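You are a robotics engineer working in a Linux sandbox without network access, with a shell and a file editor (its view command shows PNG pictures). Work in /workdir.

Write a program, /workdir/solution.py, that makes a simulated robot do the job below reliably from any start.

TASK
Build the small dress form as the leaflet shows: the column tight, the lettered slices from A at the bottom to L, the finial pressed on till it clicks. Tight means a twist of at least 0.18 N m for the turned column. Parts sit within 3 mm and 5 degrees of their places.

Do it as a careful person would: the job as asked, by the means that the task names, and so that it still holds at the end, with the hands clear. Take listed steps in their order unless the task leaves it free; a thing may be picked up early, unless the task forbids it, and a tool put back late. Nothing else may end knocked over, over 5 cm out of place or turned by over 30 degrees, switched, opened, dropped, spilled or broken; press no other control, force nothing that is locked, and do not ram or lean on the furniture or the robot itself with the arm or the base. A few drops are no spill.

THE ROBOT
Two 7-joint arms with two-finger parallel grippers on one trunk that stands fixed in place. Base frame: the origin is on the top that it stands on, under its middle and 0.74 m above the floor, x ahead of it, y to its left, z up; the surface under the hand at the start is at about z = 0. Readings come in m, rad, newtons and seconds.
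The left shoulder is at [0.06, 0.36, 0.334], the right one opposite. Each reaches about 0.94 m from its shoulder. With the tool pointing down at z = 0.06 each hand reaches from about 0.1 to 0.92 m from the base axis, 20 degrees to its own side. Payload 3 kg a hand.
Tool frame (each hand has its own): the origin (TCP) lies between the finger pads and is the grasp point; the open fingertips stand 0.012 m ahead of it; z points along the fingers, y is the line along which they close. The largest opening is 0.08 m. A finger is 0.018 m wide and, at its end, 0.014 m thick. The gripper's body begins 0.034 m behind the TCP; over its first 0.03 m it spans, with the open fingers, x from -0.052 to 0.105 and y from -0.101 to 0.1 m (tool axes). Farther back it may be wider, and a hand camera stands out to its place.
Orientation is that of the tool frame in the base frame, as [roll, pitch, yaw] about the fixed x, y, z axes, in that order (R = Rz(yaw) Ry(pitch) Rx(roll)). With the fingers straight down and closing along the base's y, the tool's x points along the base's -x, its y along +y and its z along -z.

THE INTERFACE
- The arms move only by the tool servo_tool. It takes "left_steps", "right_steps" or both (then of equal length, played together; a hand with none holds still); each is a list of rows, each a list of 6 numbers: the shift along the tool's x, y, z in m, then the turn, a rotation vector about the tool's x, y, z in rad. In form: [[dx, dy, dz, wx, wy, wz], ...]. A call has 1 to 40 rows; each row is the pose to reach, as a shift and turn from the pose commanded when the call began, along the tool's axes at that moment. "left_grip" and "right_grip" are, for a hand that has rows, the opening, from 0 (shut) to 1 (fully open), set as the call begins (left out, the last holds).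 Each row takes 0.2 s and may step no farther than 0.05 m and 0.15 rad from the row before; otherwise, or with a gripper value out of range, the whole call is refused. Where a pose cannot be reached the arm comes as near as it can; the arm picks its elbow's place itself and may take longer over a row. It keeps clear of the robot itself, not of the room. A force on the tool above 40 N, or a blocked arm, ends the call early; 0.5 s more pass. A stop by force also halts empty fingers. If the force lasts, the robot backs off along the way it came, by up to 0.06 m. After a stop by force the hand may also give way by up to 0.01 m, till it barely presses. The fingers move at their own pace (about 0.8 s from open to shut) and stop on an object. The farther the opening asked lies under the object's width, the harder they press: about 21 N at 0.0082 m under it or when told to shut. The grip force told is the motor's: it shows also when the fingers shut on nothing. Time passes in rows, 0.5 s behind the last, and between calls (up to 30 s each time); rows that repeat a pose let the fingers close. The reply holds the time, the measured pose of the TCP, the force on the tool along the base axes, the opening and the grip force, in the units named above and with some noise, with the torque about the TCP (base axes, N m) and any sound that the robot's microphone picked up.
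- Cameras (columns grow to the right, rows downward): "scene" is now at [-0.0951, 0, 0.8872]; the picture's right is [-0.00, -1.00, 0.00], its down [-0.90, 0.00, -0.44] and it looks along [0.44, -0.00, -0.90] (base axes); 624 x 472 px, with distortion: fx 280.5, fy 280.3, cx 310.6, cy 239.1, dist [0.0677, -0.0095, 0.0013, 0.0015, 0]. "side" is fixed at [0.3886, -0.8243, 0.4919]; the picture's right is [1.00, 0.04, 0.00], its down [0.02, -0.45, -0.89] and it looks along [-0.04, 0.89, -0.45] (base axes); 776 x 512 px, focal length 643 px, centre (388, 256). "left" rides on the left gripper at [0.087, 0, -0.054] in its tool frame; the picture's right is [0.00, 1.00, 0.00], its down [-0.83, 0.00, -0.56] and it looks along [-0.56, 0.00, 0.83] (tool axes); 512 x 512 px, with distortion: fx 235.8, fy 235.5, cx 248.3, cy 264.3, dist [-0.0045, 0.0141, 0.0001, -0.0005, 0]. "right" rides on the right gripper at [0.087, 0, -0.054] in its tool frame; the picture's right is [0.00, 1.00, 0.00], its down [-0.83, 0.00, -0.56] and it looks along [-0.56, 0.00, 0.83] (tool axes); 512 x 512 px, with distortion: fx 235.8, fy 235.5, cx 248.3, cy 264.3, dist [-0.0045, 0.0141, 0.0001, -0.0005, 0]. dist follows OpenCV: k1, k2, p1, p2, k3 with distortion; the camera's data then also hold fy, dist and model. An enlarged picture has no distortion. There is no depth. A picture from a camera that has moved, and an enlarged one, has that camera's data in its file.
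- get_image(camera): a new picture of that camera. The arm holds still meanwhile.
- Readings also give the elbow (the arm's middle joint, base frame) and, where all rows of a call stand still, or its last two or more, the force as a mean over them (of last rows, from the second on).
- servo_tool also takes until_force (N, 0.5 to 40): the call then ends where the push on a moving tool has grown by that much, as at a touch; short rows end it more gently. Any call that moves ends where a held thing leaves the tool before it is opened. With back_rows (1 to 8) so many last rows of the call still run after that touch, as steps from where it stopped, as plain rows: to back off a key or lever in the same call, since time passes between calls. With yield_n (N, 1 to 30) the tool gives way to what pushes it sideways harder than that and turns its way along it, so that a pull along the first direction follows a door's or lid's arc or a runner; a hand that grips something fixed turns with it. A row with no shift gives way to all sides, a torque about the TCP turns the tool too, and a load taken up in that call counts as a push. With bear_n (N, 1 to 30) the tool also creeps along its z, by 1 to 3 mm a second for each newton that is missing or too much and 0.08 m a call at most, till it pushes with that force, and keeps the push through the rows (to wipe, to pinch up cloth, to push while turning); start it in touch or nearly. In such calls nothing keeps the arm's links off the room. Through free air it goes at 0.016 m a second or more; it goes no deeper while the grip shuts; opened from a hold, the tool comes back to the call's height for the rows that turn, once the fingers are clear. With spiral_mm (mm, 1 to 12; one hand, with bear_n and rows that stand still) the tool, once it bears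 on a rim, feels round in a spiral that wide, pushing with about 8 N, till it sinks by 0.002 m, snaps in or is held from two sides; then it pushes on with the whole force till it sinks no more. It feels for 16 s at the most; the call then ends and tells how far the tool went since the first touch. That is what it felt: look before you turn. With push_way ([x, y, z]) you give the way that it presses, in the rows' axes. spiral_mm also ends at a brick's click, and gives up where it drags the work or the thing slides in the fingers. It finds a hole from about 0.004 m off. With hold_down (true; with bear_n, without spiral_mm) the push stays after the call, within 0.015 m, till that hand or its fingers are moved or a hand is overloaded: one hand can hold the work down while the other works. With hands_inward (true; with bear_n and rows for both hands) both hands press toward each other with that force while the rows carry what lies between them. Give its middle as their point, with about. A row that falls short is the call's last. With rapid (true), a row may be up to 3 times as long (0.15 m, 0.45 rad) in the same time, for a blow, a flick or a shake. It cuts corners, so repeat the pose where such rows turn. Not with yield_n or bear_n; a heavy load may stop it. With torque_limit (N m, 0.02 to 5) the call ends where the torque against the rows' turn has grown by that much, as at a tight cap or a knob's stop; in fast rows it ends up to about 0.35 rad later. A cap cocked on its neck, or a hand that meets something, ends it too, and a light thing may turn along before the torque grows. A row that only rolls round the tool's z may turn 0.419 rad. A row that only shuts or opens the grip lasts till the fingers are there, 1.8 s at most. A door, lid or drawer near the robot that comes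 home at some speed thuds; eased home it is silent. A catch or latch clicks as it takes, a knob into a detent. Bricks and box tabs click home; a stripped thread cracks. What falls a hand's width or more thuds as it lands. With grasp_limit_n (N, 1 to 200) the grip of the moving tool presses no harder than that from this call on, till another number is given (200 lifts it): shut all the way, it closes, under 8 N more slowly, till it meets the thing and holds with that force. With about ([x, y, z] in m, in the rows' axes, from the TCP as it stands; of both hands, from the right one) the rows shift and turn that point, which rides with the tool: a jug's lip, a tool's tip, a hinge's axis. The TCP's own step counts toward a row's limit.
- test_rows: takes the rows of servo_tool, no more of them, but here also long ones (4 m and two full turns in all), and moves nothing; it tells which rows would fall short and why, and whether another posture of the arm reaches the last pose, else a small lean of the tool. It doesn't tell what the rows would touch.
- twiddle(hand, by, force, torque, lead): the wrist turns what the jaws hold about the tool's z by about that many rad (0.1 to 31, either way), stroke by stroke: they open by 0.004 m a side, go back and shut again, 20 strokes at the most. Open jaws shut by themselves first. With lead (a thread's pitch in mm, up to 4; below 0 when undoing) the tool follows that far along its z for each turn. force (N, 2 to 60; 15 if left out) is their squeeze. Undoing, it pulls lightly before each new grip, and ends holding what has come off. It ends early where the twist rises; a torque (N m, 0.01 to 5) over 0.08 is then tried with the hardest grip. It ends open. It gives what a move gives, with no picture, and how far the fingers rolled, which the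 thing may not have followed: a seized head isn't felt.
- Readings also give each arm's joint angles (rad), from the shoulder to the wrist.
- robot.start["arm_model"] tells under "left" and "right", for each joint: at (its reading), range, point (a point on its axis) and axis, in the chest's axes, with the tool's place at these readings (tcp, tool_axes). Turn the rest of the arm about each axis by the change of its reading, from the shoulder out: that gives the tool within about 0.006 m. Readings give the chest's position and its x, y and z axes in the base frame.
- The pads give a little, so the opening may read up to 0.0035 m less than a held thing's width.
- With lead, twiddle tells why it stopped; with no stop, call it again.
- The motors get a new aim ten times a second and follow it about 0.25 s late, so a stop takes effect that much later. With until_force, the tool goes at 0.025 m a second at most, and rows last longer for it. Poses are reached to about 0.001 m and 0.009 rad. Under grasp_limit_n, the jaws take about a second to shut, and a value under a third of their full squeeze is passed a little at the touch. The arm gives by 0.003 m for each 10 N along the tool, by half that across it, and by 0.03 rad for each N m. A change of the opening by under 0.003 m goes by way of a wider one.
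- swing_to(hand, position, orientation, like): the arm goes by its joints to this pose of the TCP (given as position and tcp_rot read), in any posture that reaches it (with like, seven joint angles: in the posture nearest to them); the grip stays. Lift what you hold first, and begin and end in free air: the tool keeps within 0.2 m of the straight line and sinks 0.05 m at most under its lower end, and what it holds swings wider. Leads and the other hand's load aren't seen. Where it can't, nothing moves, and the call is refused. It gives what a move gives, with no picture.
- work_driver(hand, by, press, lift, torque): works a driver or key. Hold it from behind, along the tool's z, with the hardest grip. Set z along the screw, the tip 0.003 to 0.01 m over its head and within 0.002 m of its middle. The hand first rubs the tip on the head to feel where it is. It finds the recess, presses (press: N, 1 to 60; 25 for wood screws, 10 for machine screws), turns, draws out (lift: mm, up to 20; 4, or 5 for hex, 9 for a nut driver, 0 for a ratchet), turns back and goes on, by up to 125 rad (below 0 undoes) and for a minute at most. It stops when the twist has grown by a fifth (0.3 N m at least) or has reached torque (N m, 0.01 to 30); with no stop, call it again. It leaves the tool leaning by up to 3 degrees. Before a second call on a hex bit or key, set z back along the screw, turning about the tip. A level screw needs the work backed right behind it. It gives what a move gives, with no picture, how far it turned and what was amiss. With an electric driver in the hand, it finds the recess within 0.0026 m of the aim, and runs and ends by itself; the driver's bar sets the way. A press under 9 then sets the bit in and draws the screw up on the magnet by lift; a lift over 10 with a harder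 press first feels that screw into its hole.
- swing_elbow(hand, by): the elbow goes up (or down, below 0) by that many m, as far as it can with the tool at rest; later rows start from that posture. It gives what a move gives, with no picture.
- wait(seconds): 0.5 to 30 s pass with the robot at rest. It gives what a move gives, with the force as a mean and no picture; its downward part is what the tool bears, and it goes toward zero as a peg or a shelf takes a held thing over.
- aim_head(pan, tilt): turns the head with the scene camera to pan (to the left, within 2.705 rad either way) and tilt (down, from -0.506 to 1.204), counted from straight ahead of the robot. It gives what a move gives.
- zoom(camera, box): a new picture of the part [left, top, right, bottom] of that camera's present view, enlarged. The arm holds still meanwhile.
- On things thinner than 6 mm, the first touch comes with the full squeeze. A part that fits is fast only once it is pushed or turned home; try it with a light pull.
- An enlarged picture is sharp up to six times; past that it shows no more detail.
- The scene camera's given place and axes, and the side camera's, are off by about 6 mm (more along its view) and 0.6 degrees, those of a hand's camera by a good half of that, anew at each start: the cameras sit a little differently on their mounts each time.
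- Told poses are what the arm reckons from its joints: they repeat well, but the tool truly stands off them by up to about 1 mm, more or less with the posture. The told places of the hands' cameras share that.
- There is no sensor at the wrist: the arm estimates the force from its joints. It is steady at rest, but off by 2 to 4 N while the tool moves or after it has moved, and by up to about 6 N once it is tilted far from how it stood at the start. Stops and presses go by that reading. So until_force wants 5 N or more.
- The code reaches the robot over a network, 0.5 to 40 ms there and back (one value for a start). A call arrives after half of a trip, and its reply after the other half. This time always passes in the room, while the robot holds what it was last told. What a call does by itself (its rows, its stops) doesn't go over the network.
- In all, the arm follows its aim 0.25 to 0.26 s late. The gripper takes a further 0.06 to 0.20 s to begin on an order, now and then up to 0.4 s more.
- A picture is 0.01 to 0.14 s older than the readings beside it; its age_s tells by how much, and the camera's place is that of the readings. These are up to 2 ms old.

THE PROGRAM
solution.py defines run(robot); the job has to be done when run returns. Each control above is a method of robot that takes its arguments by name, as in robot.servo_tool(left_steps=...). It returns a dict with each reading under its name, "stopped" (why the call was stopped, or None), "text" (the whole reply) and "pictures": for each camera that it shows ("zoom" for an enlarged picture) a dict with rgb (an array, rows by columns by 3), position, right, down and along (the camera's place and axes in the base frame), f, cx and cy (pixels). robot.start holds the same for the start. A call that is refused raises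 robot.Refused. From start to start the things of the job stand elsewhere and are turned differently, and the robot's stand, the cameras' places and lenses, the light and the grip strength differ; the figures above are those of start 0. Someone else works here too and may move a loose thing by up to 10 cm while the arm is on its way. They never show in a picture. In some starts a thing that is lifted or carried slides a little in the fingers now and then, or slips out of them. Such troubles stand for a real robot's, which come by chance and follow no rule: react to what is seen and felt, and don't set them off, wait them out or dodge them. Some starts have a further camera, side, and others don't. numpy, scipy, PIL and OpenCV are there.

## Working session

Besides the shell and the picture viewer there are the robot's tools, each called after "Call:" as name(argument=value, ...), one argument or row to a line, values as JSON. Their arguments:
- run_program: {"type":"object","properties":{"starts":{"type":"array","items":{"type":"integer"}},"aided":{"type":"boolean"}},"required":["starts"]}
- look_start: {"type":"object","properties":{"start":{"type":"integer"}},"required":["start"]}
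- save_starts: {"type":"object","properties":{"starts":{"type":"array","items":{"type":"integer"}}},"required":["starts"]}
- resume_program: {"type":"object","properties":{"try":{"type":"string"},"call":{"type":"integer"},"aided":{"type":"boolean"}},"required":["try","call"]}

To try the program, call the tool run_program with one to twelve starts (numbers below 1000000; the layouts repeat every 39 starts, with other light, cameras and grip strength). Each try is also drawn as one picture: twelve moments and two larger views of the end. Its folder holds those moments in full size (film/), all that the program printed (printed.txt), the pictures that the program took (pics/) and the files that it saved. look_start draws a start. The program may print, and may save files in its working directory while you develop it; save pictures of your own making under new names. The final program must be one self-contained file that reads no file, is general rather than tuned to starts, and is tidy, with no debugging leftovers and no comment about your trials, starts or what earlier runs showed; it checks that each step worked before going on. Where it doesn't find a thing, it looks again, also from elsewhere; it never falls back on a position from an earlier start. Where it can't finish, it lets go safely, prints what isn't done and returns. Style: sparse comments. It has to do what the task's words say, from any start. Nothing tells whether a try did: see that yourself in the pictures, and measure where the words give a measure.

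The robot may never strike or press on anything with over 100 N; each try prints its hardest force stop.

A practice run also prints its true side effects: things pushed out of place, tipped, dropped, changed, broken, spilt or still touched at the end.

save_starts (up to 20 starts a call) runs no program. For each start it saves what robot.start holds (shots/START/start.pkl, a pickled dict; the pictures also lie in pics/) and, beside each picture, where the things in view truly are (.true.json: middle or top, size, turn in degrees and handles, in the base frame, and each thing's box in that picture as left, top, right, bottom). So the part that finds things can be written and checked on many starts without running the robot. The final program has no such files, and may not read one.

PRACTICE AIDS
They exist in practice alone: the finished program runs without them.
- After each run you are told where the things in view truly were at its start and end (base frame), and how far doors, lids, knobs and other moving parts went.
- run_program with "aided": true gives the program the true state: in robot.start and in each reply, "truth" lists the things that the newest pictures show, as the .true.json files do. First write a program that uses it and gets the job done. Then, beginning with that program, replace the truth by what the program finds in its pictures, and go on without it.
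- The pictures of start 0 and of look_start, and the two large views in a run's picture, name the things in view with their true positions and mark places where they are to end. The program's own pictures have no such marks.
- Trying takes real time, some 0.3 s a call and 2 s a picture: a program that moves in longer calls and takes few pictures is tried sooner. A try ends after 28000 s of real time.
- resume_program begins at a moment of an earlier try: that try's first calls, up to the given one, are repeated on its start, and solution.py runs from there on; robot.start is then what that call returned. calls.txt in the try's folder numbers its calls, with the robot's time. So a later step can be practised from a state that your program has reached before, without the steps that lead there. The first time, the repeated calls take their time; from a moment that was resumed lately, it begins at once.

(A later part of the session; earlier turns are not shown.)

```bash
cd /workdir && wc -l src/* && cat build.sh && cat src/a_head.py src/b_shape.py src/c_parts.py
```

```text
  103 src/a_head.py
  103 src/b_shape.py
   58 src/c_parts.py
  235 src/d_view.py
  284 src/e_arm.py
  130 src/f_room.py
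   59 src/g_grips.py
  181 src/h_survey.py
  132 src/i_plan.py
  159 src/j_track.py
  250 src/k_build.py
 1694 total
#!/bin/bash
# usage: ./build.sh [extra files...]   (dev build);  ./build.sh final
if [ "$1" = final ]; then
  cat src/*.py | grep -v '# DEV$' > solution.py
else
  cat src/*.py exp/dev.py "$@" > solution.py
fi
python3 -m pyflakes solution.py 2>/dev/null; python3 -c "import ast;ast.parse(open('solution.py').read())"; wc -l solution.py
"""Builds the dress form: collar, column, hip plate, slices A to L, neck, ring and finial."""
import contextlib
import copy
import functools
import itertools
from collections import Counter, namedtuple

import cv2
import numpy as np
from scipy import ndimage
from scipy.optimize import least_squares
from scipy.spatial.transform import Rotation

MM = 0.001
HANDS = ("left", "right")
SLICES = tuple("ABCDEFGHIJKL")
# Shares of a part's edges that must be found in a picture.
LIKELY, SURE = 0.4, 0.55
ORDER = ("collar", "column", "hip") + SLICES + ("neck", "ring", "finial")


class Trouble(Exception):
    """A step did not work."""


class NoWay(Trouble):
    """A hand cannot get there."""


class Unseen(Trouble):
    """A picture does not show what it should."""


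class Lost(Trouble):
    """A part is not where it was thought to be; the arguments are its name and its last place."""

    def __str__(self):
        return f"{self.args[0]} has moved or fallen"


# ---------------------------------------------------------------- poses (4 x 4)

def pose(place=(0, 0, 0), turn=None):
    T = np.eye(4)
    T[:3, 3] = place
    if turn is not None:
        turn = np.asarray(turn, float)
        T[:3, :3] = turn if turn.ndim == 2 else cv2.Rodrigues(turn)[0]
    return T


def shift(x=0.0, y=0.0, z=0.0):
    return pose((x, y, z))


def spin(yaw):
    return pose(turn=(0, 0, yaw))


def inv(T):
    return pose(-T[:3, :3].T @ T[:3, 3], T[:3, :3].T)


def apply(T, points):
    return np.asarray(points) @ T[:3, :3].T + T[:3, 3]


def rotvec(T):
    return Rotation.from_matrix(T[:3, :3]).as_rotvec()


def yaw_of(T):
    return np.arctan2(T[1, 0], T[0, 0])


def tilt_of(T):
    return np.arccos(np.clip(T[2, 2], -1, 1))


def wrap(angle):
    return (angle + np.pi) % (2 * np.pi) - np.pi


def norm(v):
    return np.sqrt(np.sum(np.square(v), -1))


def unit(v):
    return v / np.maximum(norm(v), 1e-12)[..., None]


def apart(A, B):
    return norm(A[:3, 3] - B[:3, 3]), norm(rotvec(inv(A) @ B))


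def between(A, B, t):
    return pose(A[:3, 3] + t * (B[:3, 3] - A[:3, 3]), (A @ pose(turn=t * rotvec(inv(A) @ B)))[:3, :3])


def grid(*axes):
    return np.stack(np.meshgrid(*axes, indexing="ij"), -1).reshape(-1, len(axes))


# ---------------------------------------------------------------- shapes of the parts

class Solid:
    """An outline swept upward along a profile of (scale, height) pairs; lengths in mm."""
    SIDES = 64

    def __init__(self, profile, outline=(1, 1, 1, 2), x=0.0):
        self.half, self.front, self.back, self.power = outline
        self.profile = np.array(profile, float) * MM
        self.at = np.array([x * MM, 0.0])
        angles = np.arange(self.SIDES + 1) * 2 * np.pi / self.SIDES
        rays = np.c_[np.cos(angles) * self.half, np.sin(angles) * (self.front + self.back) / 2]
        self.curve = rays / self.gauge(rays)[:, None]
        self.tangent = unit(self.curve[np.r_[1:self.SIDES + 1, 1]] - self.curve[np.r_[-2, :self.SIDES]])

    def gauge(self, xy):
        depth = np.where(xy[..., 1] < 0, self.front, self.back)
        return (abs(xy[..., 0] / self.half) ** self.power + abs(xy[..., 1] / depth) ** self.power) ** (1 / self.power)

    def surface(self, level, side):
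        level, side = np.broadcast_arrays(level, side)
        scale, z = (np.interp(level, np.arange(len(self.profile)), c) for c in self.profile.T)
        x, y = (np.interp(side, np.arange(self.SIDES + 1), c) for c in self.curve.T)
        return np.stack([self.at[0] + scale * x, scale * y, z], -1)

    def rings(self):
        return self.surface(np.arange(len(self.profile))[:, None], np.arange(self.SIDES + 1))

    def holds(self, points):
        scale, z = self.profile.T
        inside = (points[..., 2] > z[0]) & (points[..., 2] < z[-1])
        p = points[inside]
        inside[inside] = self.gauge(p[:, :2] - self.at) < 0.995 * np.interp(p[:, 2], z, scale)
        return inside

    def edges(self, eye):
        """Level, side and direction of points on the rims and the silhouette as seen from eye."""
        rings = self.rings()
        along = np.c_[self.tangent, np.zeros(self.SIDES + 1)]
        rise = np.diff(rings, axis=0)
        cap = np.broadcast_to([0.0, 0.0, 1.0], (1,) + along.shape)
        normals = np.concatenate([-cap, unit(np.cross(along, rise)), cap])
        sight = unit(eye - rings)
        below, above = np.sum(normals[:-1] * sight, -1), np.sum(normals[1:] * sight, -1)
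        sharp = np.sum(np.cross(normals[1:], normals[:-1]) * along, -1) > 0.8
        level, side = np.nonzero(((below * above < 0) | (sharp & (below > 0.12) & (above > 0.12)))[:, :-1])
        stride = np.clip(np.round(1.2 * MM / norm(rings[:, 1] - rings[:, 0])), 1, 6).astype(int)
        keep = side % stride[level] == 0
        found = [(level[keep], side[keep], along[side[keep]])]
        for k, s in zip(*np.nonzero(above[:-1, :-1] * above[:-1, 1:] < 0)):
            n = int(norm(rise[k, s]) / (1.3 * MM))
            share = above[k, s] / (above[k, s] - above[k, s + 1])
            found.append((k + (np.arange(n) + 0.5) / max(n, 1), np.full(n, s + share), np.tile(unit(rise[k, s]), (n, 1))))
        return [np.concatenate(column) for column in zip(*found)]


class Shape:
    """A part: its solids, the lines on its top face, and the height at which the next part sits."""

    def __init__(self, colour, solids, marks=(), bevel=0.0):
        self.colour, self.solids, self.body = colour, solids, solids[0]
        self.rim = self.body.profile[-1, 1]
        self.seat = self.rim + bevel * MM
        self.height = max(s.profile[-1, 1] for s in solids)
        self.round = self.body.half == 1
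        self.radius = self.body.half * self.body.profile[:, 0].max()
        self.points = np.concatenate([s.rings()[:, :-1:4].reshape(-1, 3) for s in solids])
        self.bands = [np.r_[a, b][::2] for s in solids for a, b in zip(s.rings(), s.rings()[1:])]
        self.marks = [np.c_[np.reshape(m, (-1, 2)) * MM, np.full(np.size(m) // 2, self.rim)] for m in marks]
        points, ways = [np.zeros((0, 3))], [np.zeros((0, 3))]
        for mark in self.marks:
            for a, b in zip(mark, np.roll(mark, -1, 0)):
                n = max(1, int(norm(b - a) / (1.3 * MM)))
                points.append(a + (b - a) * ((np.arange(n) + 1) / (n + 1))[:, None])
                ways.append(np.tile(unit(b - a), (n, 1)))
        self.mark_edges = np.concatenate(points), np.concatenate(ways)

    def resting(self, place, turn):
        """The pose, so turned, with the middle over place and the lowest point on its level."""
        x, y, _ = apply(turn, (0, 0, self.seat / 2))
        return pose(np.subtract(place, (x, y, apply(turn, self.points)[:, 2].min()))) @ turn

    def hides(self, points, eye):
        steps = (0.8 + 0.6 * np.arange(44) + 0.04 * np.arange(44) ** 2) * MM
        steps = steps + np.maximum(norm(points) - norm(self.points).max(), 0)[:, None]
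        trail = points[:, None] + unit(eye - points)[:, None] * steps[..., None]
        return np.any([s.holds(trail).any(1) for s in self.solids], 0)

    def edges(self, eye):
        found = [self.mark_edges]
        for solid in self.solids:
            level, side, ways = solid.edges(eye)
            found.append((solid.surface(level, side), ways))
        points, ways = (np.concatenate(column) for column in zip(*found))
        seen = ~self.hides(points, eye)
        return points[seen], ways[seen]


def circle(radius):
    angles = np.arange(24) * np.pi / 12
    return radius * np.c_[np.cos(angles), np.sin(angles)]


# Outlines of the printed letters on the slices' tops: x, y pairs in tenths of a mm.
LETTERS = {
    "A": [[-81, -134, -20, 33, 20, 34, 80, -134, 47, -134, 32, -91, -32, -92, -47, -134],
          [-25, -66, 25, -66, 0, 8]],
    "B": [[-68, -134, -68, 33, 25, 33, 55, 25, 69, 7, 71, -15, 62, -35, 41, -45, 64, -52, 78, -70, 80, -95, 72,
           -117, 51, -129, 28, -134],
          [-34, -109, 32, -108, 46, -96, 46, -77, 40, -65, 26, -58, -34, -58],
          [-35, -34, 25, -34, 37, -22, 36, -3, 29, 4, 15, 8, -34, 8]],
    "C": [[-24, -134, -54, -119, -71, -95, -78, -60, -75, -16, -59, 12, -33, 29, 8, 35, 42, 29, 66, 12, 79, -12,
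           49, -19, 36, -1, 19, 8, -4, 9, -23, 3, -36, -10, -43, -30, -44, -56, -40, -81, -27, -102, -5, -111, 17,
           -111, 35, -103, 52, -80, 81, -91, 64, -116, 35, -133, 9, -137]],
    "D": [[-71, -134, -72, 33, 4, 32, 30, 26, 52, 12, 69, -9, 77, -42, 73, -77, 59, -105, 39, -123, 12, -133],
          [-39, -110, 6, -108, 24, -98, 38, -80, 44, -52, 41, -28, 32, -10, 15, 3, -7, 9, -39, 8]],
    "E": [[-67, -136, -68, 38, 69, 38, 70, 10, -33, 11, -32, -34, 61, -35, 61, -62, -33, -62, -32, -109, 74, -109,
           74, -137]],
    "F": [[-57, -140, -58, 33, 70, 33, 69, 7, -23, 7, -23, -50, 67, -50, 67, -76, -23, -76, -23, -141]],
    "G": [[-34, -125, -59, -108, -74, -79, -76, -38, -68, -8, -50, 14, -25, 26, 13, 30, 44, 21, 63, 5, 71, -10, 44,
           -18, 32, -4, 15, 5, -4, 5, -20, 1, -34, -11, -44, -30, -45, -70, -35, -92, -15, -105, 23, -105, 47, -95,
           47, -69, 9, -69, 10, -46, 74, -47, 75, -55, 75, -106, 53, -120, 25, -129, -6, -130]],
    "H": [[-70, -136, -71, -125, -70, 31, -38, 31, -38, -35, -27, -37, 37, -37, 39, -22, 39, 31, 71, 31, 71, -136,
           44, -136, 38, -133, 39, -63, -38, -63, -38, -136]],
    "I": [[-18, -139, -19, 35, 17, 35, 17, -139]],
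    "J": [[-34, -135, -53, -121, -64, -93, -31, -88, -20, -110, -1, -114, 14, -108, 20, -92, 20, 8, -14, 8, -15,
           34, 53, 34, 53, -92, 47, -115, 34, -130, 14, -138, -9, -140]],
    "K": [[-72, -134, -73, 32, -39, 33, -39, -44, 38, 33, 77, 33, 7, -37, 84, -134, 44, -134, -16, -56, -39, -73,
           -39, -134]],
    "L": [[-112, -88, -240, -87, -241, 86, -206, 86, -206, -61, -112, -61]],
}
# Half length, depth to the front and depth to the back of the oval plates, in mm.
OVALS = {"hip": (41, 24, 27), "A": (43, 26, 29), "B": (43.5, 26, 30.5), "C": (42, 25.5, 28.5), "D": (38.5, 24, 25),
         "E": (34, 22.5, 21), "F": (30, 21, 18.5), "G": (32, 23, 19.5), "H": (35, 27, 21.5), "I": (37.5, 33, 23),
         "J": (39.5, 29, 24), "K": (44.5, 21.5, 22.5), "L": (31, 15.5, 18)}


def peg(radius, base, top, x=0.0, bevel=1.15):
    return Solid([(radius, base), (radius, top - 1.7 * bevel), (radius - bevel, top)], x=x)


def plate(name):
    top = 13.5 if name == "hip" else 12.5
    pegs = [peg(5, top, top + 9.1)] if name == "L" else [peg(4.47, top, top + 7.2, 15), peg(2.97, top, top + 7.2, -15)]
    return Shape("brown" if name == "hip" else "tan", [Solid([(1, 0), (1, top)], OVALS[name] + (2.36,))] + pegs,
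                 [np.array(line) / 10 for line in LETTERS.get(name, ())], bevel=0.5)


SHAPES = {
    "foot": Shape("black", [Solid([(57.8, 0), (57.8, 7), (56.8, 8.6), (43.2, 12.9), (29.6, 17.3), (16, 21.6)]),
                            peg(4, 21.6, 43.7, bevel=1)]),
    "collar": Shape("brass", [Solid([(14.4, 0), (15, 0.6), (15, 9.4), (14.4, 10)])], [circle(4.8)]),
    "column": Shape("brown", [Solid([(13.2, 0), (13.6, 21.4), (9.4, 29.3), (8.4, 34.4), (13.6, 43.6), (13.6, 50)]),
                              peg(5, 50, 60)]),
    "neck": Shape("tan", [Solid([(14, 0), (12.5, 7), (12, 20)]), peg(3, 20, 38, bevel=0.8)]),
    "ring": Shape("red", [Solid([(12.9, 0), (13.5, 0.6), (13.5, 7.4), (12.9, 8)])], [circle(3.7)]),
    "finial": Shape("brown", [Solid([(7.1, 0), (8.5, 1.9), (8.5, 13), (7, 18.1), (2, 22.1)])]),
    **{name: plate(name) for name in OVALS},
}
```

```bash
cd /workdir && cat src/d_view.py src/e_arm.py
```

```text
# ---------------------------------------------------------------- measuring in pictures

class View:
    """A picture without distortion, with the camera's told pose and its corrected pose T."""
    CHANNELS = np.array([[0.33, 0.34, 0.33], [1.2, -1.2, 0], [0.3, 0.3, -0.6]], np.float32)

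    def __init__(self, picture, fix):
        self.rgb, self.f = np.asarray(picture["rgb"]), picture["f"]
        self.centre = np.array([picture["cx"], picture["cy"]])
        u, _, vt = np.linalg.svd(np.array([picture[k] for k in ("right", "down", "along")]).T)
        self.told = pose(picture["position"], u @ vt)
        self.T = self.told @ fix
        self.size = np.array(self.rgb.shape[1::-1])
        self.blurs = {}

    @property
    def eye(self):
        return self.T[:3, 3]

    def pixels(self, local):
        return local[..., :2] / np.maximum(local[..., 2:], 1e-3) * self.f + self.centre

    def project(self, points):
        return self.pixels(apply(inv(self.T), points))

    def on_plane(self, uv, z):
        flat = (np.asarray(uv, float) - self.centre) / self.f
        ray = flat @ self.T[:3, :2].T + self.T[:3, 2]
        return self.eye + ray * ((z - self.eye[2]) / np.minimum(ray[..., 2:], -1e-3))

    def shows(self, uv, border=3):
        return np.all((uv > border) & (uv < self.size - 1 - border), -1)

    def scale(self, point):
        """Pixels per metre at this point."""
        return self.f / max(apply(inv(self.T), point)[2], 0.01)

    def tones(self, blur):
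        if blur not in self.blurs:
            self.blurs[blur] = cv2.GaussianBlur(cv2.transform(self.rgb.astype(np.float32), self.CHANNELS), (0, 0), blur)
        return self.blurs[blur]


def sample(image, uv):
    uv = uv.astype(np.float32)
    return cv2.remap(image, uv[..., 0], uv[..., 1], cv2.INTER_LINEAR, borderMode=cv2.BORDER_REPLICATE)


def outline(view, shape, T, hidden=None):
    """A part's visible edge points, their pixels and their normals in the picture."""
    points, ways = shape.edges(apply(inv(T), view.eye))
    uv = view.project(apply(T, points))
    keep = view.shows(uv)
    if hidden is not None:
        keep &= ~hidden(apply(T, points), view.eye)
    along = unit(view.project(apply(T, points + 1e-4 * ways)) - uv)
    return points[keep], uv[keep], (along[:, ::-1] * [1, -1])[keep]


def snap(view, uv, normals, reach, blur):
    """For each point, the offset along its normal to the likeliest edge, and that edge's weight."""
    steps = np.arange(-reach - 1.5, reach + 1.51, 0.5)
    line = uv[:, None] + normals[:, None] * steps[:, None]
    along = normals[:, None, ::-1] * [1, -1]
    tones = sum(sample(view.tones(blur), line + along * t) for t in (-1.6, 0, 1.6)) / 3
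    slope, steps = norm(tones[:, 2:] - tones[:, :-2]), steps[1:-1]
    left, mid, right = slope[:, :-2], slope[:, 1:-1], slope[:, 2:]
    merit = np.where((mid >= left) & (mid > right), mid ** 0.7, 0) * np.exp(-(steps[1:-1] / reach) ** 2)
    i, k = np.arange(len(uv)), merit.argmax(1)
    bend = np.minimum(left[i, k] - 2 * mid[i, k] + right[i, k], -1e-6)
    offset = steps[1:-1][k] + np.clip(0.25 * (left[i, k] - right[i, k]) / bend, -0.5, 0.5)
    strength = np.where(merit[i, k] > 0, mid[i, k] * blur, 0)
    return offset, strength ** 2 / (strength ** 2 + 9)


def slide(view, shape, T, span, turns=(0,), hidden=None):
    """Shifts and turns a part on its level to where the picture's edges suit it best."""
    points, _, normals = outline(view, shape, T, hidden)
    if len(points) < 20:
        return T, 0.0
    every = 1 + len(points) // 160
    points, normals = points[::every], normals[::every]
    scale = view.scale(T[:3, 3])
    count = int(np.clip(span * scale / 2, 2, 9))
    blur = int(np.clip(round(0.45 * span * scale / count), 1, 5))
    ticks = np.linspace(-span, span, 2 * count + 1)
    offsets = grid(ticks, ticks, [0])
    best = (T, 0.0)
    for turn in turns:
        turned = pose(T[:3, 3], (spin(turn) @ T)[:3, :3])
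        uv = view.project(apply(turned, points) + offsets[:, None])
        step = norm(sample(view.tones(blur), uv + blur * normals) - sample(view.tones(blur), uv - blur * normals))
        score = np.mean(step / (step + 12), 1)
        if score.max() > best[1]:
            best = (pose(offsets[score.argmax()]) @ turned, score.max())
    return best


def fit(view, shape, T, slack, frame=None, hidden=None, reaches=(7, 4, 2.5, 2.5)):
    """Refines a pose on the picture's edges; also gives the share of the edges that agree.

    slack is how far the pose is expected to be off along and about the axes of frame."""
    frame = pose(T[:3, 3]) if frame is None else frame
    local, stiffness, x = inv(frame) @ T, np.asarray(slack, float) ** -2, np.zeros(6)
    scale = view.scale(T[:3, 3])

    def moved(change):
        result = frame @ pose(change[:3], change[3:]) @ local
        return result @ spin(-yaw_of(inv(T) @ result)) if shape.round else result

    for reach in reaches:
        points, uv, normals = outline(view, shape, moved(x), hidden)
        if len(points) < 20:
            return T, 0.0
        offset, weight = snap(view, uv, normals, reach, 1 if scale < 4500 else 1.5)
        slopes = np.stack([np.sum((view.project(apply(moved(x + d), points)) - uv) * normals, 1)
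                           for d in 1e-5 * np.eye(6)], 1) * 1e5
        step = np.zeros(6)
        for width in reach * np.array([1, 0.7, 0.5, 0.4, 0.4]):
            w = weight / (1 + ((offset - slopes @ step) / width) ** 2) ** 2
            w *= 40 / len(w) / max(0.4, 0.08 * MM * scale) ** 2
            step = np.linalg.solve(slopes.T * w @ slopes + np.diag(stiffness), slopes.T @ (w * offset) - stiffness * x)
        x += step
    return moved(x), float(np.mean(weight * np.exp(-((offset - slopes @ step) / max(1, 0.25 * MM * scale)) ** 2)))


def search(view, shape, guesses, span, slack, frame=None, hidden=None):
    """The best fit that any of the rough guesses leads to."""
    small_turns = (0,) if shape.round else (-0.12, -0.06, 0, 0.06, 0.12) if len(guesses) < 9 else (-0.1, 0.1)
    slid = sorted((slide(view, shape, T, span, small_turns, hidden) for T in guesses), key=lambda guess: -guess[1])[:10]
    starts = [slide(view, shape, T, span / 4, small_turns, hidden)[0] if span > 0.015 else T for T, _ in slid]
    return max((fit(view, shape, T, slack, frame, hidden, (14, 10, 7, 4, 2.5, 2.5)) for T in [guesses[0]] + starts),
               key=lambda result: result[1])


def hues(view, known):
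    """Redness, blueness and brightness of each pixel against the green table; known parts count as table."""
    image = np.log(cv2.GaussianBlur(view.rgb.astype(np.float32), (0, 0), 0.8) + 6)
    image = np.dstack([image[..., 0] - image[..., 1], image[..., 2] - image[..., 1], image[..., 1]])
    dullness = image[..., :2].max(-1)
    image -= np.median(image[dullness <= np.percentile(dullness, 18)], 0)
    for name, T in known.items():
        for solid in SHAPES[name].solids:
            uv = view.project(apply(T, solid.rings().reshape(-1, 3)))
            hull = cv2.convexHull(np.clip(uv, -2000, 2000).round().astype(np.int32))
            cv2.fillPoly(image, [hull], (0, 0, 0))
            cv2.polylines(image, [hull], True, (0, 0, 0), 5)
    return image


def is_table(hue):
    return (abs(hue[..., 0]) < 0.09) & (abs(hue[..., 1]) < 0.11)


def disc(radius):
    return cv2.getStructuringElement(cv2.MORPH_ELLIPSE, (2 * radius + 1, 2 * radius + 1))


def patches(view, known):
    """Patches on the table that may be further parts: colour, area, middle, and way of the long axis."""
    cell, corner = 1.5 * MM, np.array([-0.1, -0.9, 0.01])
    uv = view.project(corner + grid(np.arange(640), np.arange(1400), [0]) * cell).reshape(640, 1400, 2)
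    hue, seen = sample(hues(view, known), uv), view.shows(uv, 0)
    red, blue, light = np.moveaxis(hue, -1, 0)
    black = (red > 0.1) & (red < 0.32) & (blue > 0.03) & (light < -0.1)
    green = is_table(hue) & seen

    def filled(mask):
        mask = cv2.morphologyEx((mask & seen).astype(np.uint8), cv2.MORPH_CLOSE, disc(1))
        holes = [c for c in cv2.findContours(mask, cv2.RETR_LIST, cv2.CHAIN_APPROX_SIMPLE)[0] if cv2.contourArea(c) < 400]
        for hole in holes:
            cv2.fillPoly(mask, [hole], 1)
        return mask

    warm = filled(red - 0.8 * blue > 0.33)
    cores = cv2.erode(warm, disc(9))
    small = cv2.morphologyEx(warm & ~cv2.dilate(cores, disc(12)), cv2.MORPH_OPEN, disc(3))
    dark = cv2.erode(filled(black), disc(24))
    found = []
    for mask, rim in ((cores, 9), (small, 0), (dark, 24)):
        _, labels, boxes, _ = cv2.connectedComponentsWithStats(mask)
        for label, (left, top, width, height, area) in enumerate(boxes[1:], 1):
            pad = rim + 10
            origin = np.maximum([top - pad, left - pad], 0)
            window = np.s_[origin[0]:top + height + pad, origin[1]:left + width + pad]
            blob = (labels[window] == label).astype(np.uint8)
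            around = cv2.dilate(blob, disc(rim + 8)) > cv2.dilate(blob, disc(rim + 4))
            if area > 2500 or (green[window] | black[window] & (mask is not dark))[around].mean() < 0.3:
                continue
            r, b, _ = np.median(hue[window][blob > 0], 0)
            colour = ("black" if mask is dark else "red" if r > 0.85 and b > -0.4 else "brass" if b < -0.45
                      else "brown" if r > 0.43 else "tan")
            cells = np.argwhere(blob)
            axis = np.linalg.svd(cells - cells.mean(0), full_matrices=False)[2][0]
            size = cv2.dilate(blob, disc(rim)).sum() * cell ** 2
            found.append((colour, size, corner[:2] + (origin + cells.mean(0)) * cell, np.arctan2(axis[1], axis[0])))
    return found


ROUGH = (0.01, 0.01, 0.002, 0.004, 0.004, 0.3)


def footprint(shape):
    return cv2.contourArea((shape.body.curve * shape.body.profile[:, 0].max() / MM).astype(np.float32)) * MM ** 2


def alike(colour, other):
    return colour == other or {colour, other} == {"tan", "brown"}


def may_be(name, patch):
    colour, size = patch[:2]
    shape = SHAPES[name]
    largest = footprint(shape) + 2 * shape.radius * shape.seat * 1.2
    return alike(colour, shape.colour) and 0.4 * footprint(shape) < size < 1.35 * largest


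def identify(view, patch, names):
    """Fits the named parts to a patch: name -> (pose, agreement)."""
    _, _, middle, axis = patch
    guesses = []
    for name in names:
        shape = SHAPES[name]
        place = view.on_plane(view.project(np.r_[middle, 0.01]), min(shape.seat * 0.6, 0.03))
        for yaw in (0,) if shape.round else (axis, axis + np.pi):
            turns = (0,) if shape.round else (-0.16, -0.08, 0, 0.08, 0.16)
            guesses.append((name,) + slide(view, shape, shift(*place[:2]) @ spin(yaw), 7 * MM, turns))
    found = {}
    for name, T, _ in sorted(guesses, key=lambda guess: -guess[2])[:4]:
        T, agreement = fit(view, SHAPES[name], T, ROUGH, reaches=(4, 2.5, 2.5))
        if agreement > found.get(name, (T, 0))[1]:
            found[name] = (T, agreement)
    return found


# ---------------------------------------------------------------- the arms

DOWN = pose(turn=np.diag([-1.0, 1.0, -1.0]))
CAMERA_PLACE = np.array([0.0866, 0.0, -0.054])
OPEN = 0.08
TIP = 0.012
UPPER_ARM, FOREARM, KINK, WRIST_OFFSET, TOOL_LENGTH = 0.316, 0.384, 0.0825, 0.088, 0.207


def tool_pose(place, yaw, lean=0.0):
    """Fingers down with the camera behind them; a positive lean lifts the camera's side."""
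    return pose(place) @ spin(yaw) @ pose(turn=(0, lean, 0)) @ DOWN


def hand_boxes(opening):
    """Lower and upper corners, in the tool frame, of the blocks that make up the hand."""
    boxes = [((-0.024, -0.102, -0.07), (0.024, 0.102, -0.034)), ((-0.032, -0.102, -0.13), (0.032, 0.102, -0.07)),
             ((-0.054, -0.018, -0.082), (-0.024, 0.018, -0.04)), ((0.032, -0.008, -0.1), (0.078, 0.008, -0.06)),
             ((0.078, -0.015, -0.06), (0.1, 0.015, -0.045)), ((0.078, -0.015, -0.082), (0.112, 0.015, -0.056))]
    half = opening / 2
    for sign in (-1, 1):
        for width, inner, outer, back, front in ((0.009, 0, 0.0145, -0.01, TIP), (0.0105, 0.004, 0.027, -0.034, -0.01)):
            low, high = sorted((sign * (half + inner), sign * (half + outer)))
            boxes.append(((-width, low, back), (width, high, front)))
    return np.array(boxes)


@functools.lru_cache(None)
def hand_points(opening):
    spacings = [0.014] * 6 + [0.008] * 4
    return np.concatenate([grid(*(np.linspace(a, b, 2 + int((b - a) / gap)) for a, b in zip(low[:2], high[:2])), (low[2], high[2]))
                           for (low, high), gap in zip(hand_boxes(opening), spacings)])


class Camera:
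    """Takes enlarged pictures; fix is how the camera truly sits against its told pose."""

    def __init__(self, robot, name):
        self.robot, self.name, self.fix = robot, name, np.eye(4)
        picture = robot.start["pictures"].get(name) or robot.get_image(camera=name)["pictures"][name]
        self.plain = View(picture, self.fix)
        self.bend = picture.get("dist", [0])[0]

    def zoom(self, box):
        reply = self.robot.zoom(camera=self.name, box=[int(b) for b in box])
        return View(reply["pictures"]["zoom"], self.fix)

    def wide(self):
        return self.zoom([0, 0, *self.plain.size])

    def close(self, told, points):
        """A picture that frames these points."""
        local = apply(inv(told @ self.fix), points)
        flat = local[:, :2] / np.maximum(local[:, 2:], 0.01)
        uv = flat * (1 + self.bend * norm(flat)[:, None] ** 2) * self.plain.f + self.plain.centre
        size = np.round(self.plain.size * np.clip(max(np.ptp(uv, axis=0) / self.plain.size), 0.19, 1))
        corner = np.round(np.clip((uv.min(0) + uv.max(0) - size) / 2, 0, self.plain.size - size))
        return self.zoom([*corner, *(corner + size)])


def turns(axis, angles):
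    vectors = np.multiply.outer(angles, np.eye(3)[axis])
    return Rotation.from_rotvec(vectors.reshape(-1, 3)).as_matrix().reshape(vectors.shape + (3,))


def least_step(slopes, error):
    step = (slopes @ np.linalg.solve(slopes.transpose(0, 2, 1) @ slopes + 2e-5 * np.eye(6), error[..., None]))[..., 0]
    return step / np.maximum(1, norm(step) / 0.35)[:, None]


class Limb:
    """The geometry of one arm. Postures are arrays of seven joint angles, one row for each."""
    AXES = (2, 1, 2, 1, 2, 1, 2)
    LINKS = np.array([(0, 0, 0), (0, 0, UPPER_ARM), (KINK, 0, 0), (-KINK, 0, FOREARM), (0, 0, 0),
                      (-WRIST_OFFSET, 0, 0), (0, 0, TOOL_LENGTH)])
    # Spheres that cover the right arm: link, middle from the link's end, radius, in mm.
    SPHERES = np.array([(0, 0, 0, -140, 65), (0, 0, 0, 0, 65), (0, 0, 75, 0, 60), (0, 0, -75, 0, 60), (1, 0, 0, -186, 65),
                        (1, 0, 0, -86, 65), (2, 0, 50, 0, 60), (2, 0, -50, 0, 60), (3, 0, 0, -300, 60), (3, 0, 0, -210, 60),
                        (4, 0, 65, -100, 45), (4, 0, 0, 0, 55), (4, 0, 75, 0, 55), (6, 0, 0, -250, 52), (6, 0, 0, -200, 50),
                        (6, 0, 0, -140, 48), (6, 0, 0, -72, 42), (6, 0, 68, -72, 42), (6, 0, -68, -72, 42),
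                        (6, 94, 0, -64, 25), (6, 0, 0, -15, 35)])
    RADII, WRIST = SPHERES[:, 4] * MM, slice(9, 16)

    def __init__(self, shoulder, ranges):
        self.shoulder, self.ranges = np.array(shoulder), np.array(ranges)
        self.side = np.sign(shoulder[1])
        self.signs = np.where(np.equal(self.AXES, 2), -self.side, 1)
        self.middle_roll, self.tightest = self.ranges[6].mean(), self.ranges[3, 1] - 0.03
        self.parks = np.array([tool_pose(self.shoulder + (0.43 * np.cos(a), 0.43 * np.sin(a), 0.07), a)
                               for a in self.side * np.array([0.45, 0.95, 0.0, -0.45, -0.9])])

    def bearing(self, points):
        return np.arctan2(points[..., 1] - self.shoulder[1], points[..., 0] - self.shoulder[0])

    def links(self, postures):
        """The pose of each link's end; the last is the tool's."""
        frames = np.tile(np.eye(4), (len(postures), 7, 1, 1))
        axes, place = np.eye(3), self.shoulder
        for k, angles in enumerate(np.transpose(postures * self.signs)):
            axes = axes @ turns(self.AXES[k], angles)
            place = place + axes @ self.LINKS[k]
            frames[:, k, :3, :3], frames[:, k, :3, 3] = axes, place
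        return frames

    def upright(self, poses):
        """Postures with the elbow straight up that come near the poses."""
        flange = poses[:, :3, 3] - TOOL_LENGTH * poses[:, :3, 2]
        bearing = self.bearing(flange)
        local = turns(2, -bearing) @ poses[:, :3, :3]
        pitch = np.arctan2(local[:, 0, 2], local[:, 2, 2]) % (2 * np.pi)
        local = turns(1, -pitch) @ local
        roll = self.middle_roll + wrap(self.signs[6] * np.arctan2(local[:, 1, 0], local[:, 0, 0]) - self.middle_roll)
        out = norm(flange[:, :2] - self.shoulder[:2]) + WRIST_OFFSET * np.cos(pitch)
        up = flange[:, 2] - self.shoulder[2] - WRIST_OFFSET * np.sin(pitch)
        a, b, c = np.hypot(UPPER_ARM, KINK), np.hypot(FOREARM, KINK), np.clip(np.hypot(out, up), 0.2, 0.7)
        upper = np.arctan2(out, up) - np.arccos((a * a + c * c - b * b) / (2 * a * c)) - np.arctan(KINK / UPPER_ARM)
        fore = np.arctan2(out, up) + np.arccos((b * b + c * c - a * a) / (2 * b * c)) + np.arctan(KINK / FOREARM)
        # Near the base the elbow bends no farther, so the wrist goes to one side.
        swivel = 0.6 * (fore - upper > self.tightest) * np.sign(roll - self.middle_roll)
        return np.stack([self.signs[0] * bearing, upper, 0 * c, fore - upper, swivel, pitch - fore, roll - swivel], 1)

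    def postures(self, poses, like=None):
        """Postures for the poses, and their strain: zero if easy, one or more if out of reach."""
        poses = np.asarray(poses)
        postures = self.upright(poses) if like is None else np.tile(like, (len(poses), 1))
        for _ in range(20):
            postures[:, 3] = np.minimum(postures[:, 3], self.tightest)
            frames = self.links(postures)
            tool = frames[:, 6]
            error = np.c_[poses[:, :3, 3] - tool[:, :3, 3],
                          0.2 * Rotation.from_matrix(poses[:, :3, :3] @ tool[:, :3, :3].transpose(0, 2, 1)).as_rotvec()]
            if norm(error).max() < 0.3 * MM:
                break
            axes = np.stack([frames[:, k, :3, axis] * self.signs[k] for k, axis in enumerate(self.AXES)], 1)
            pivots = frames[..., :3, 3][:, [0, 0, 1, 2, 3, 4, 5]]
            slopes = np.dstack([np.cross(axes, tool[:, None, :3, 3] - pivots), 0.2 * axes])
            slopes[(postures[:, 3] >= self.tightest) & (least_step(slopes, error)[:, 3] > 0), 3] = 0
            postures = postures + least_step(slopes, error)
        spare = np.minimum(postures - self.ranges[:, 0], self.ranges[:, 1] - postures) / (0.6, 0.4, 2, 0.05, 2.6, 0.4, 0.5)
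        strain = np.max([1.25 * (1 - spare.min(1)), (1.05 - postures[:, 3]) / 0.35, abs(postures[:, 4]) / 1.8], 0)
        return postures, np.where(norm(error) < MM, strain, np.inf)

    def spheres(self, postures):
        frames = self.links(postures)[:, self.SPHERES[:, 0]]
        middles = self.SPHERES[:, 1:4] * (1, -self.side, 1) * MM
        return np.einsum("nkij,kj->nki", frames[..., :3, :3], middles) + frames[..., :3, 3]

    def room(self, postures, other, other_postures):
        """The room between the arms for each pair of postures."""
        distance = norm(self.spheres(postures)[:, None, :, None] - other.spheres(other_postures)[:, None])
        return np.min(distance - self.RADII[:, None] - self.RADII, (2, 3))

    def room_to_self(self, postures):
        spheres = self.spheres(postures)
        return np.min(norm(spheres[:, 10:, None] - spheres[:, None, :4]) - self.RADII[10:, None] - self.RADII[:4], (1, 2))


class Arm(Limb):
    """One arm with its gripper and camera."""

    def __init__(self, robot, name, readings):
        model = robot.start["arm_model"][name]
        super().__init__(np.add(readings["chest position"], model["point"][0]), model["range"])
        self.robot, self.name, self.readings = robot, name, readings
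        self.camera = Camera(robot, name)
        self.mount = inv(self.now) @ self.camera.plain.told
        self.aim = self.now
        self.offsets = []
        self.calibrated = False
        self.hold = None

    @property
    def now(self):
        return pose(self.read("position"), Rotation.from_euler("xyz", self.read("tcp_rot")).as_matrix())

    @property
    def posture(self):
        return np.array(self.read("joint angles"))

    @property
    def gap(self):
        return self.read("finger_gap")

    def read(self, reading):
        return self.readings[f"{self.name}_{reading}"]

    def call(self, control, **arguments):
        try:
            reply = getattr(self.robot, control)(**arguments)
        except self.robot.Refused as refusal:
            self.aim = self.now
            raise NoWay(str(refusal)) from None
        self.readings.update(reply)
        drift = apart(self.aim, self.now)[1]
        self.aim = between(self.aim, self.now, 0.3) if drift < 0.025 else self.now
        log_reply(self, control, reply)  # DEV
        if self.hold and self.gap < self.hold.width - 0.005:
            name, self.hold = self.hold.name, None
            raise Lost(name, self.now[:3, 3])
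        return reply

    def rows(self, poses):
        base = inv(pose(self.now[:3, 3], self.aim[:3, :3]))
        return {f"{self.name}_steps": [np.r_[(base @ T)[:3, 3], rotvec(base @ T)].tolist() for T in poses]}

    def follow(self, poses, opening=None, **options):
        """Plays the poses as rows; gives the last reply."""
        if opening is not None:
            options[f"{self.name}_grip"] = float(np.clip(opening / OPEN, 0, 1))
        for first in range(0, len(poses), 40):
            rows = self.rows(poses[first:first + 40])
            self.aim = poses[first:first + 40][-1]
            reply = self.call("servo_tool", **rows, **options)
            if reply["stopped"] or apart(self.now, poses[first:first + 40][-1])[0] > 0.004:
                break
        return reply

    def expect(self, reply, goal):
        distance, angle = apart(self.now, goal)
        if reply["stopped"] or distance > 0.006 or angle > 0.04:
            raise Trouble(f"the {self.name} hand was stopped on its way")

    def swing(self, goal, posture):
        self.aim = goal
        self.expect(self.call("swing_to", hand=self.name, position=goal[:3, 3].tolist(), like=posture.tolist(),
                              orientation=Rotation.from_matrix(goal[:3, :3]).as_euler("xyz").tolist()), goal)

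    def go(self, *corners, **options):
        starts = (pose(self.now[:3, 3], self.aim[:3, :3]),) + corners
        self.expect(self.follow([T for a, b in zip(starts, corners) for T in straight(a, b)], **options), corners[-1])

    def line(self, goal, step=0.04, **options):
        return self.follow(straight(pose(self.now[:3, 3], self.aim[:3, :3]), goal, step), **options)

    def lift(self, by, step=0.02, **options):
        return self.line(pose(self.now[:3, 3] + (0, 0, by), self.aim[:3, :3]), step, **options)

    def roll(self, by, step, sink=0.0, **options):
        """Turns the tool about its own axis; gives how far it got."""
        start, before = pose(self.now[:3, 3], self.aim[:3, :3]), self.posture[6]
        shares = np.linspace(0, 1, 2 + int(abs(by) / step))[1:]
        self.follow([start @ shift(z=sink * share) @ spin(by * share) for share in shares], **options)
        roughly = self.signs[6] * (self.posture[6] - before)
        return roughly + wrap(yaw_of(inv(start) @ self.now) - roughly)

    def set_opening(self, opening):
        return self.lift(0, opening=opening)

    def settle(self, goal, point, within):
        """Brings a point that rides with the tool to where it is with the tool at goal."""
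        for _ in range(5):
            error = apply(goal, point) - apply(self.now, point)
            if norm(error * (1, 1, 0.5)) < within:
                break
            self.line(pose(self.now[:3, 3] + error, self.aim[:3, :3]))
        return norm((apply(goal, point) - apply(self.now, point))[:2])

    def look(self, points=None):
        view = self.camera.wide() if points is None else self.camera.close(self.now @ self.mount, points)
        self.offsets.append(view.told[:3, 3] - apply(self.now, CAMERA_PLACE))
        view.told = pose(-np.mean(self.offsets, 0)) @ view.told
        view.T = view.told @ self.camera.fix
        return view

    def hides(self, points, eye, with_load=True):
        """Which of the points the hand, and what it holds, hide from eye."""
        back = inv(self.now)
        start = apply(back, eye)
        rays = apply(back, points) - start + 1e-9
        boxes = hand_boxes(self.gap)[[0, 6, 7, 8, 9]] + np.array([[-0.8], [0.8]]) * MM
        times = (boxes - start)[:, :, None] / rays
        hidden = np.any(times.min(1).max(-1) < np.minimum(times.max(1).min(-1), 1), 0)
        if with_load and self.hold:
            back = inv(self.now @ self.hold.part)
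            hidden |= SHAPES[self.hold.name].hides(apply(back, points), apply(back, eye))
        return hidden


def straight(start, goal, step=0.04):
    distance, angle = apart(start, goal)
    count = int(max(1, np.ceil(distance / step), np.ceil(angle / 0.12)))
    return [between(start, goal, k / count) for k in range(1, count + 1)]
```

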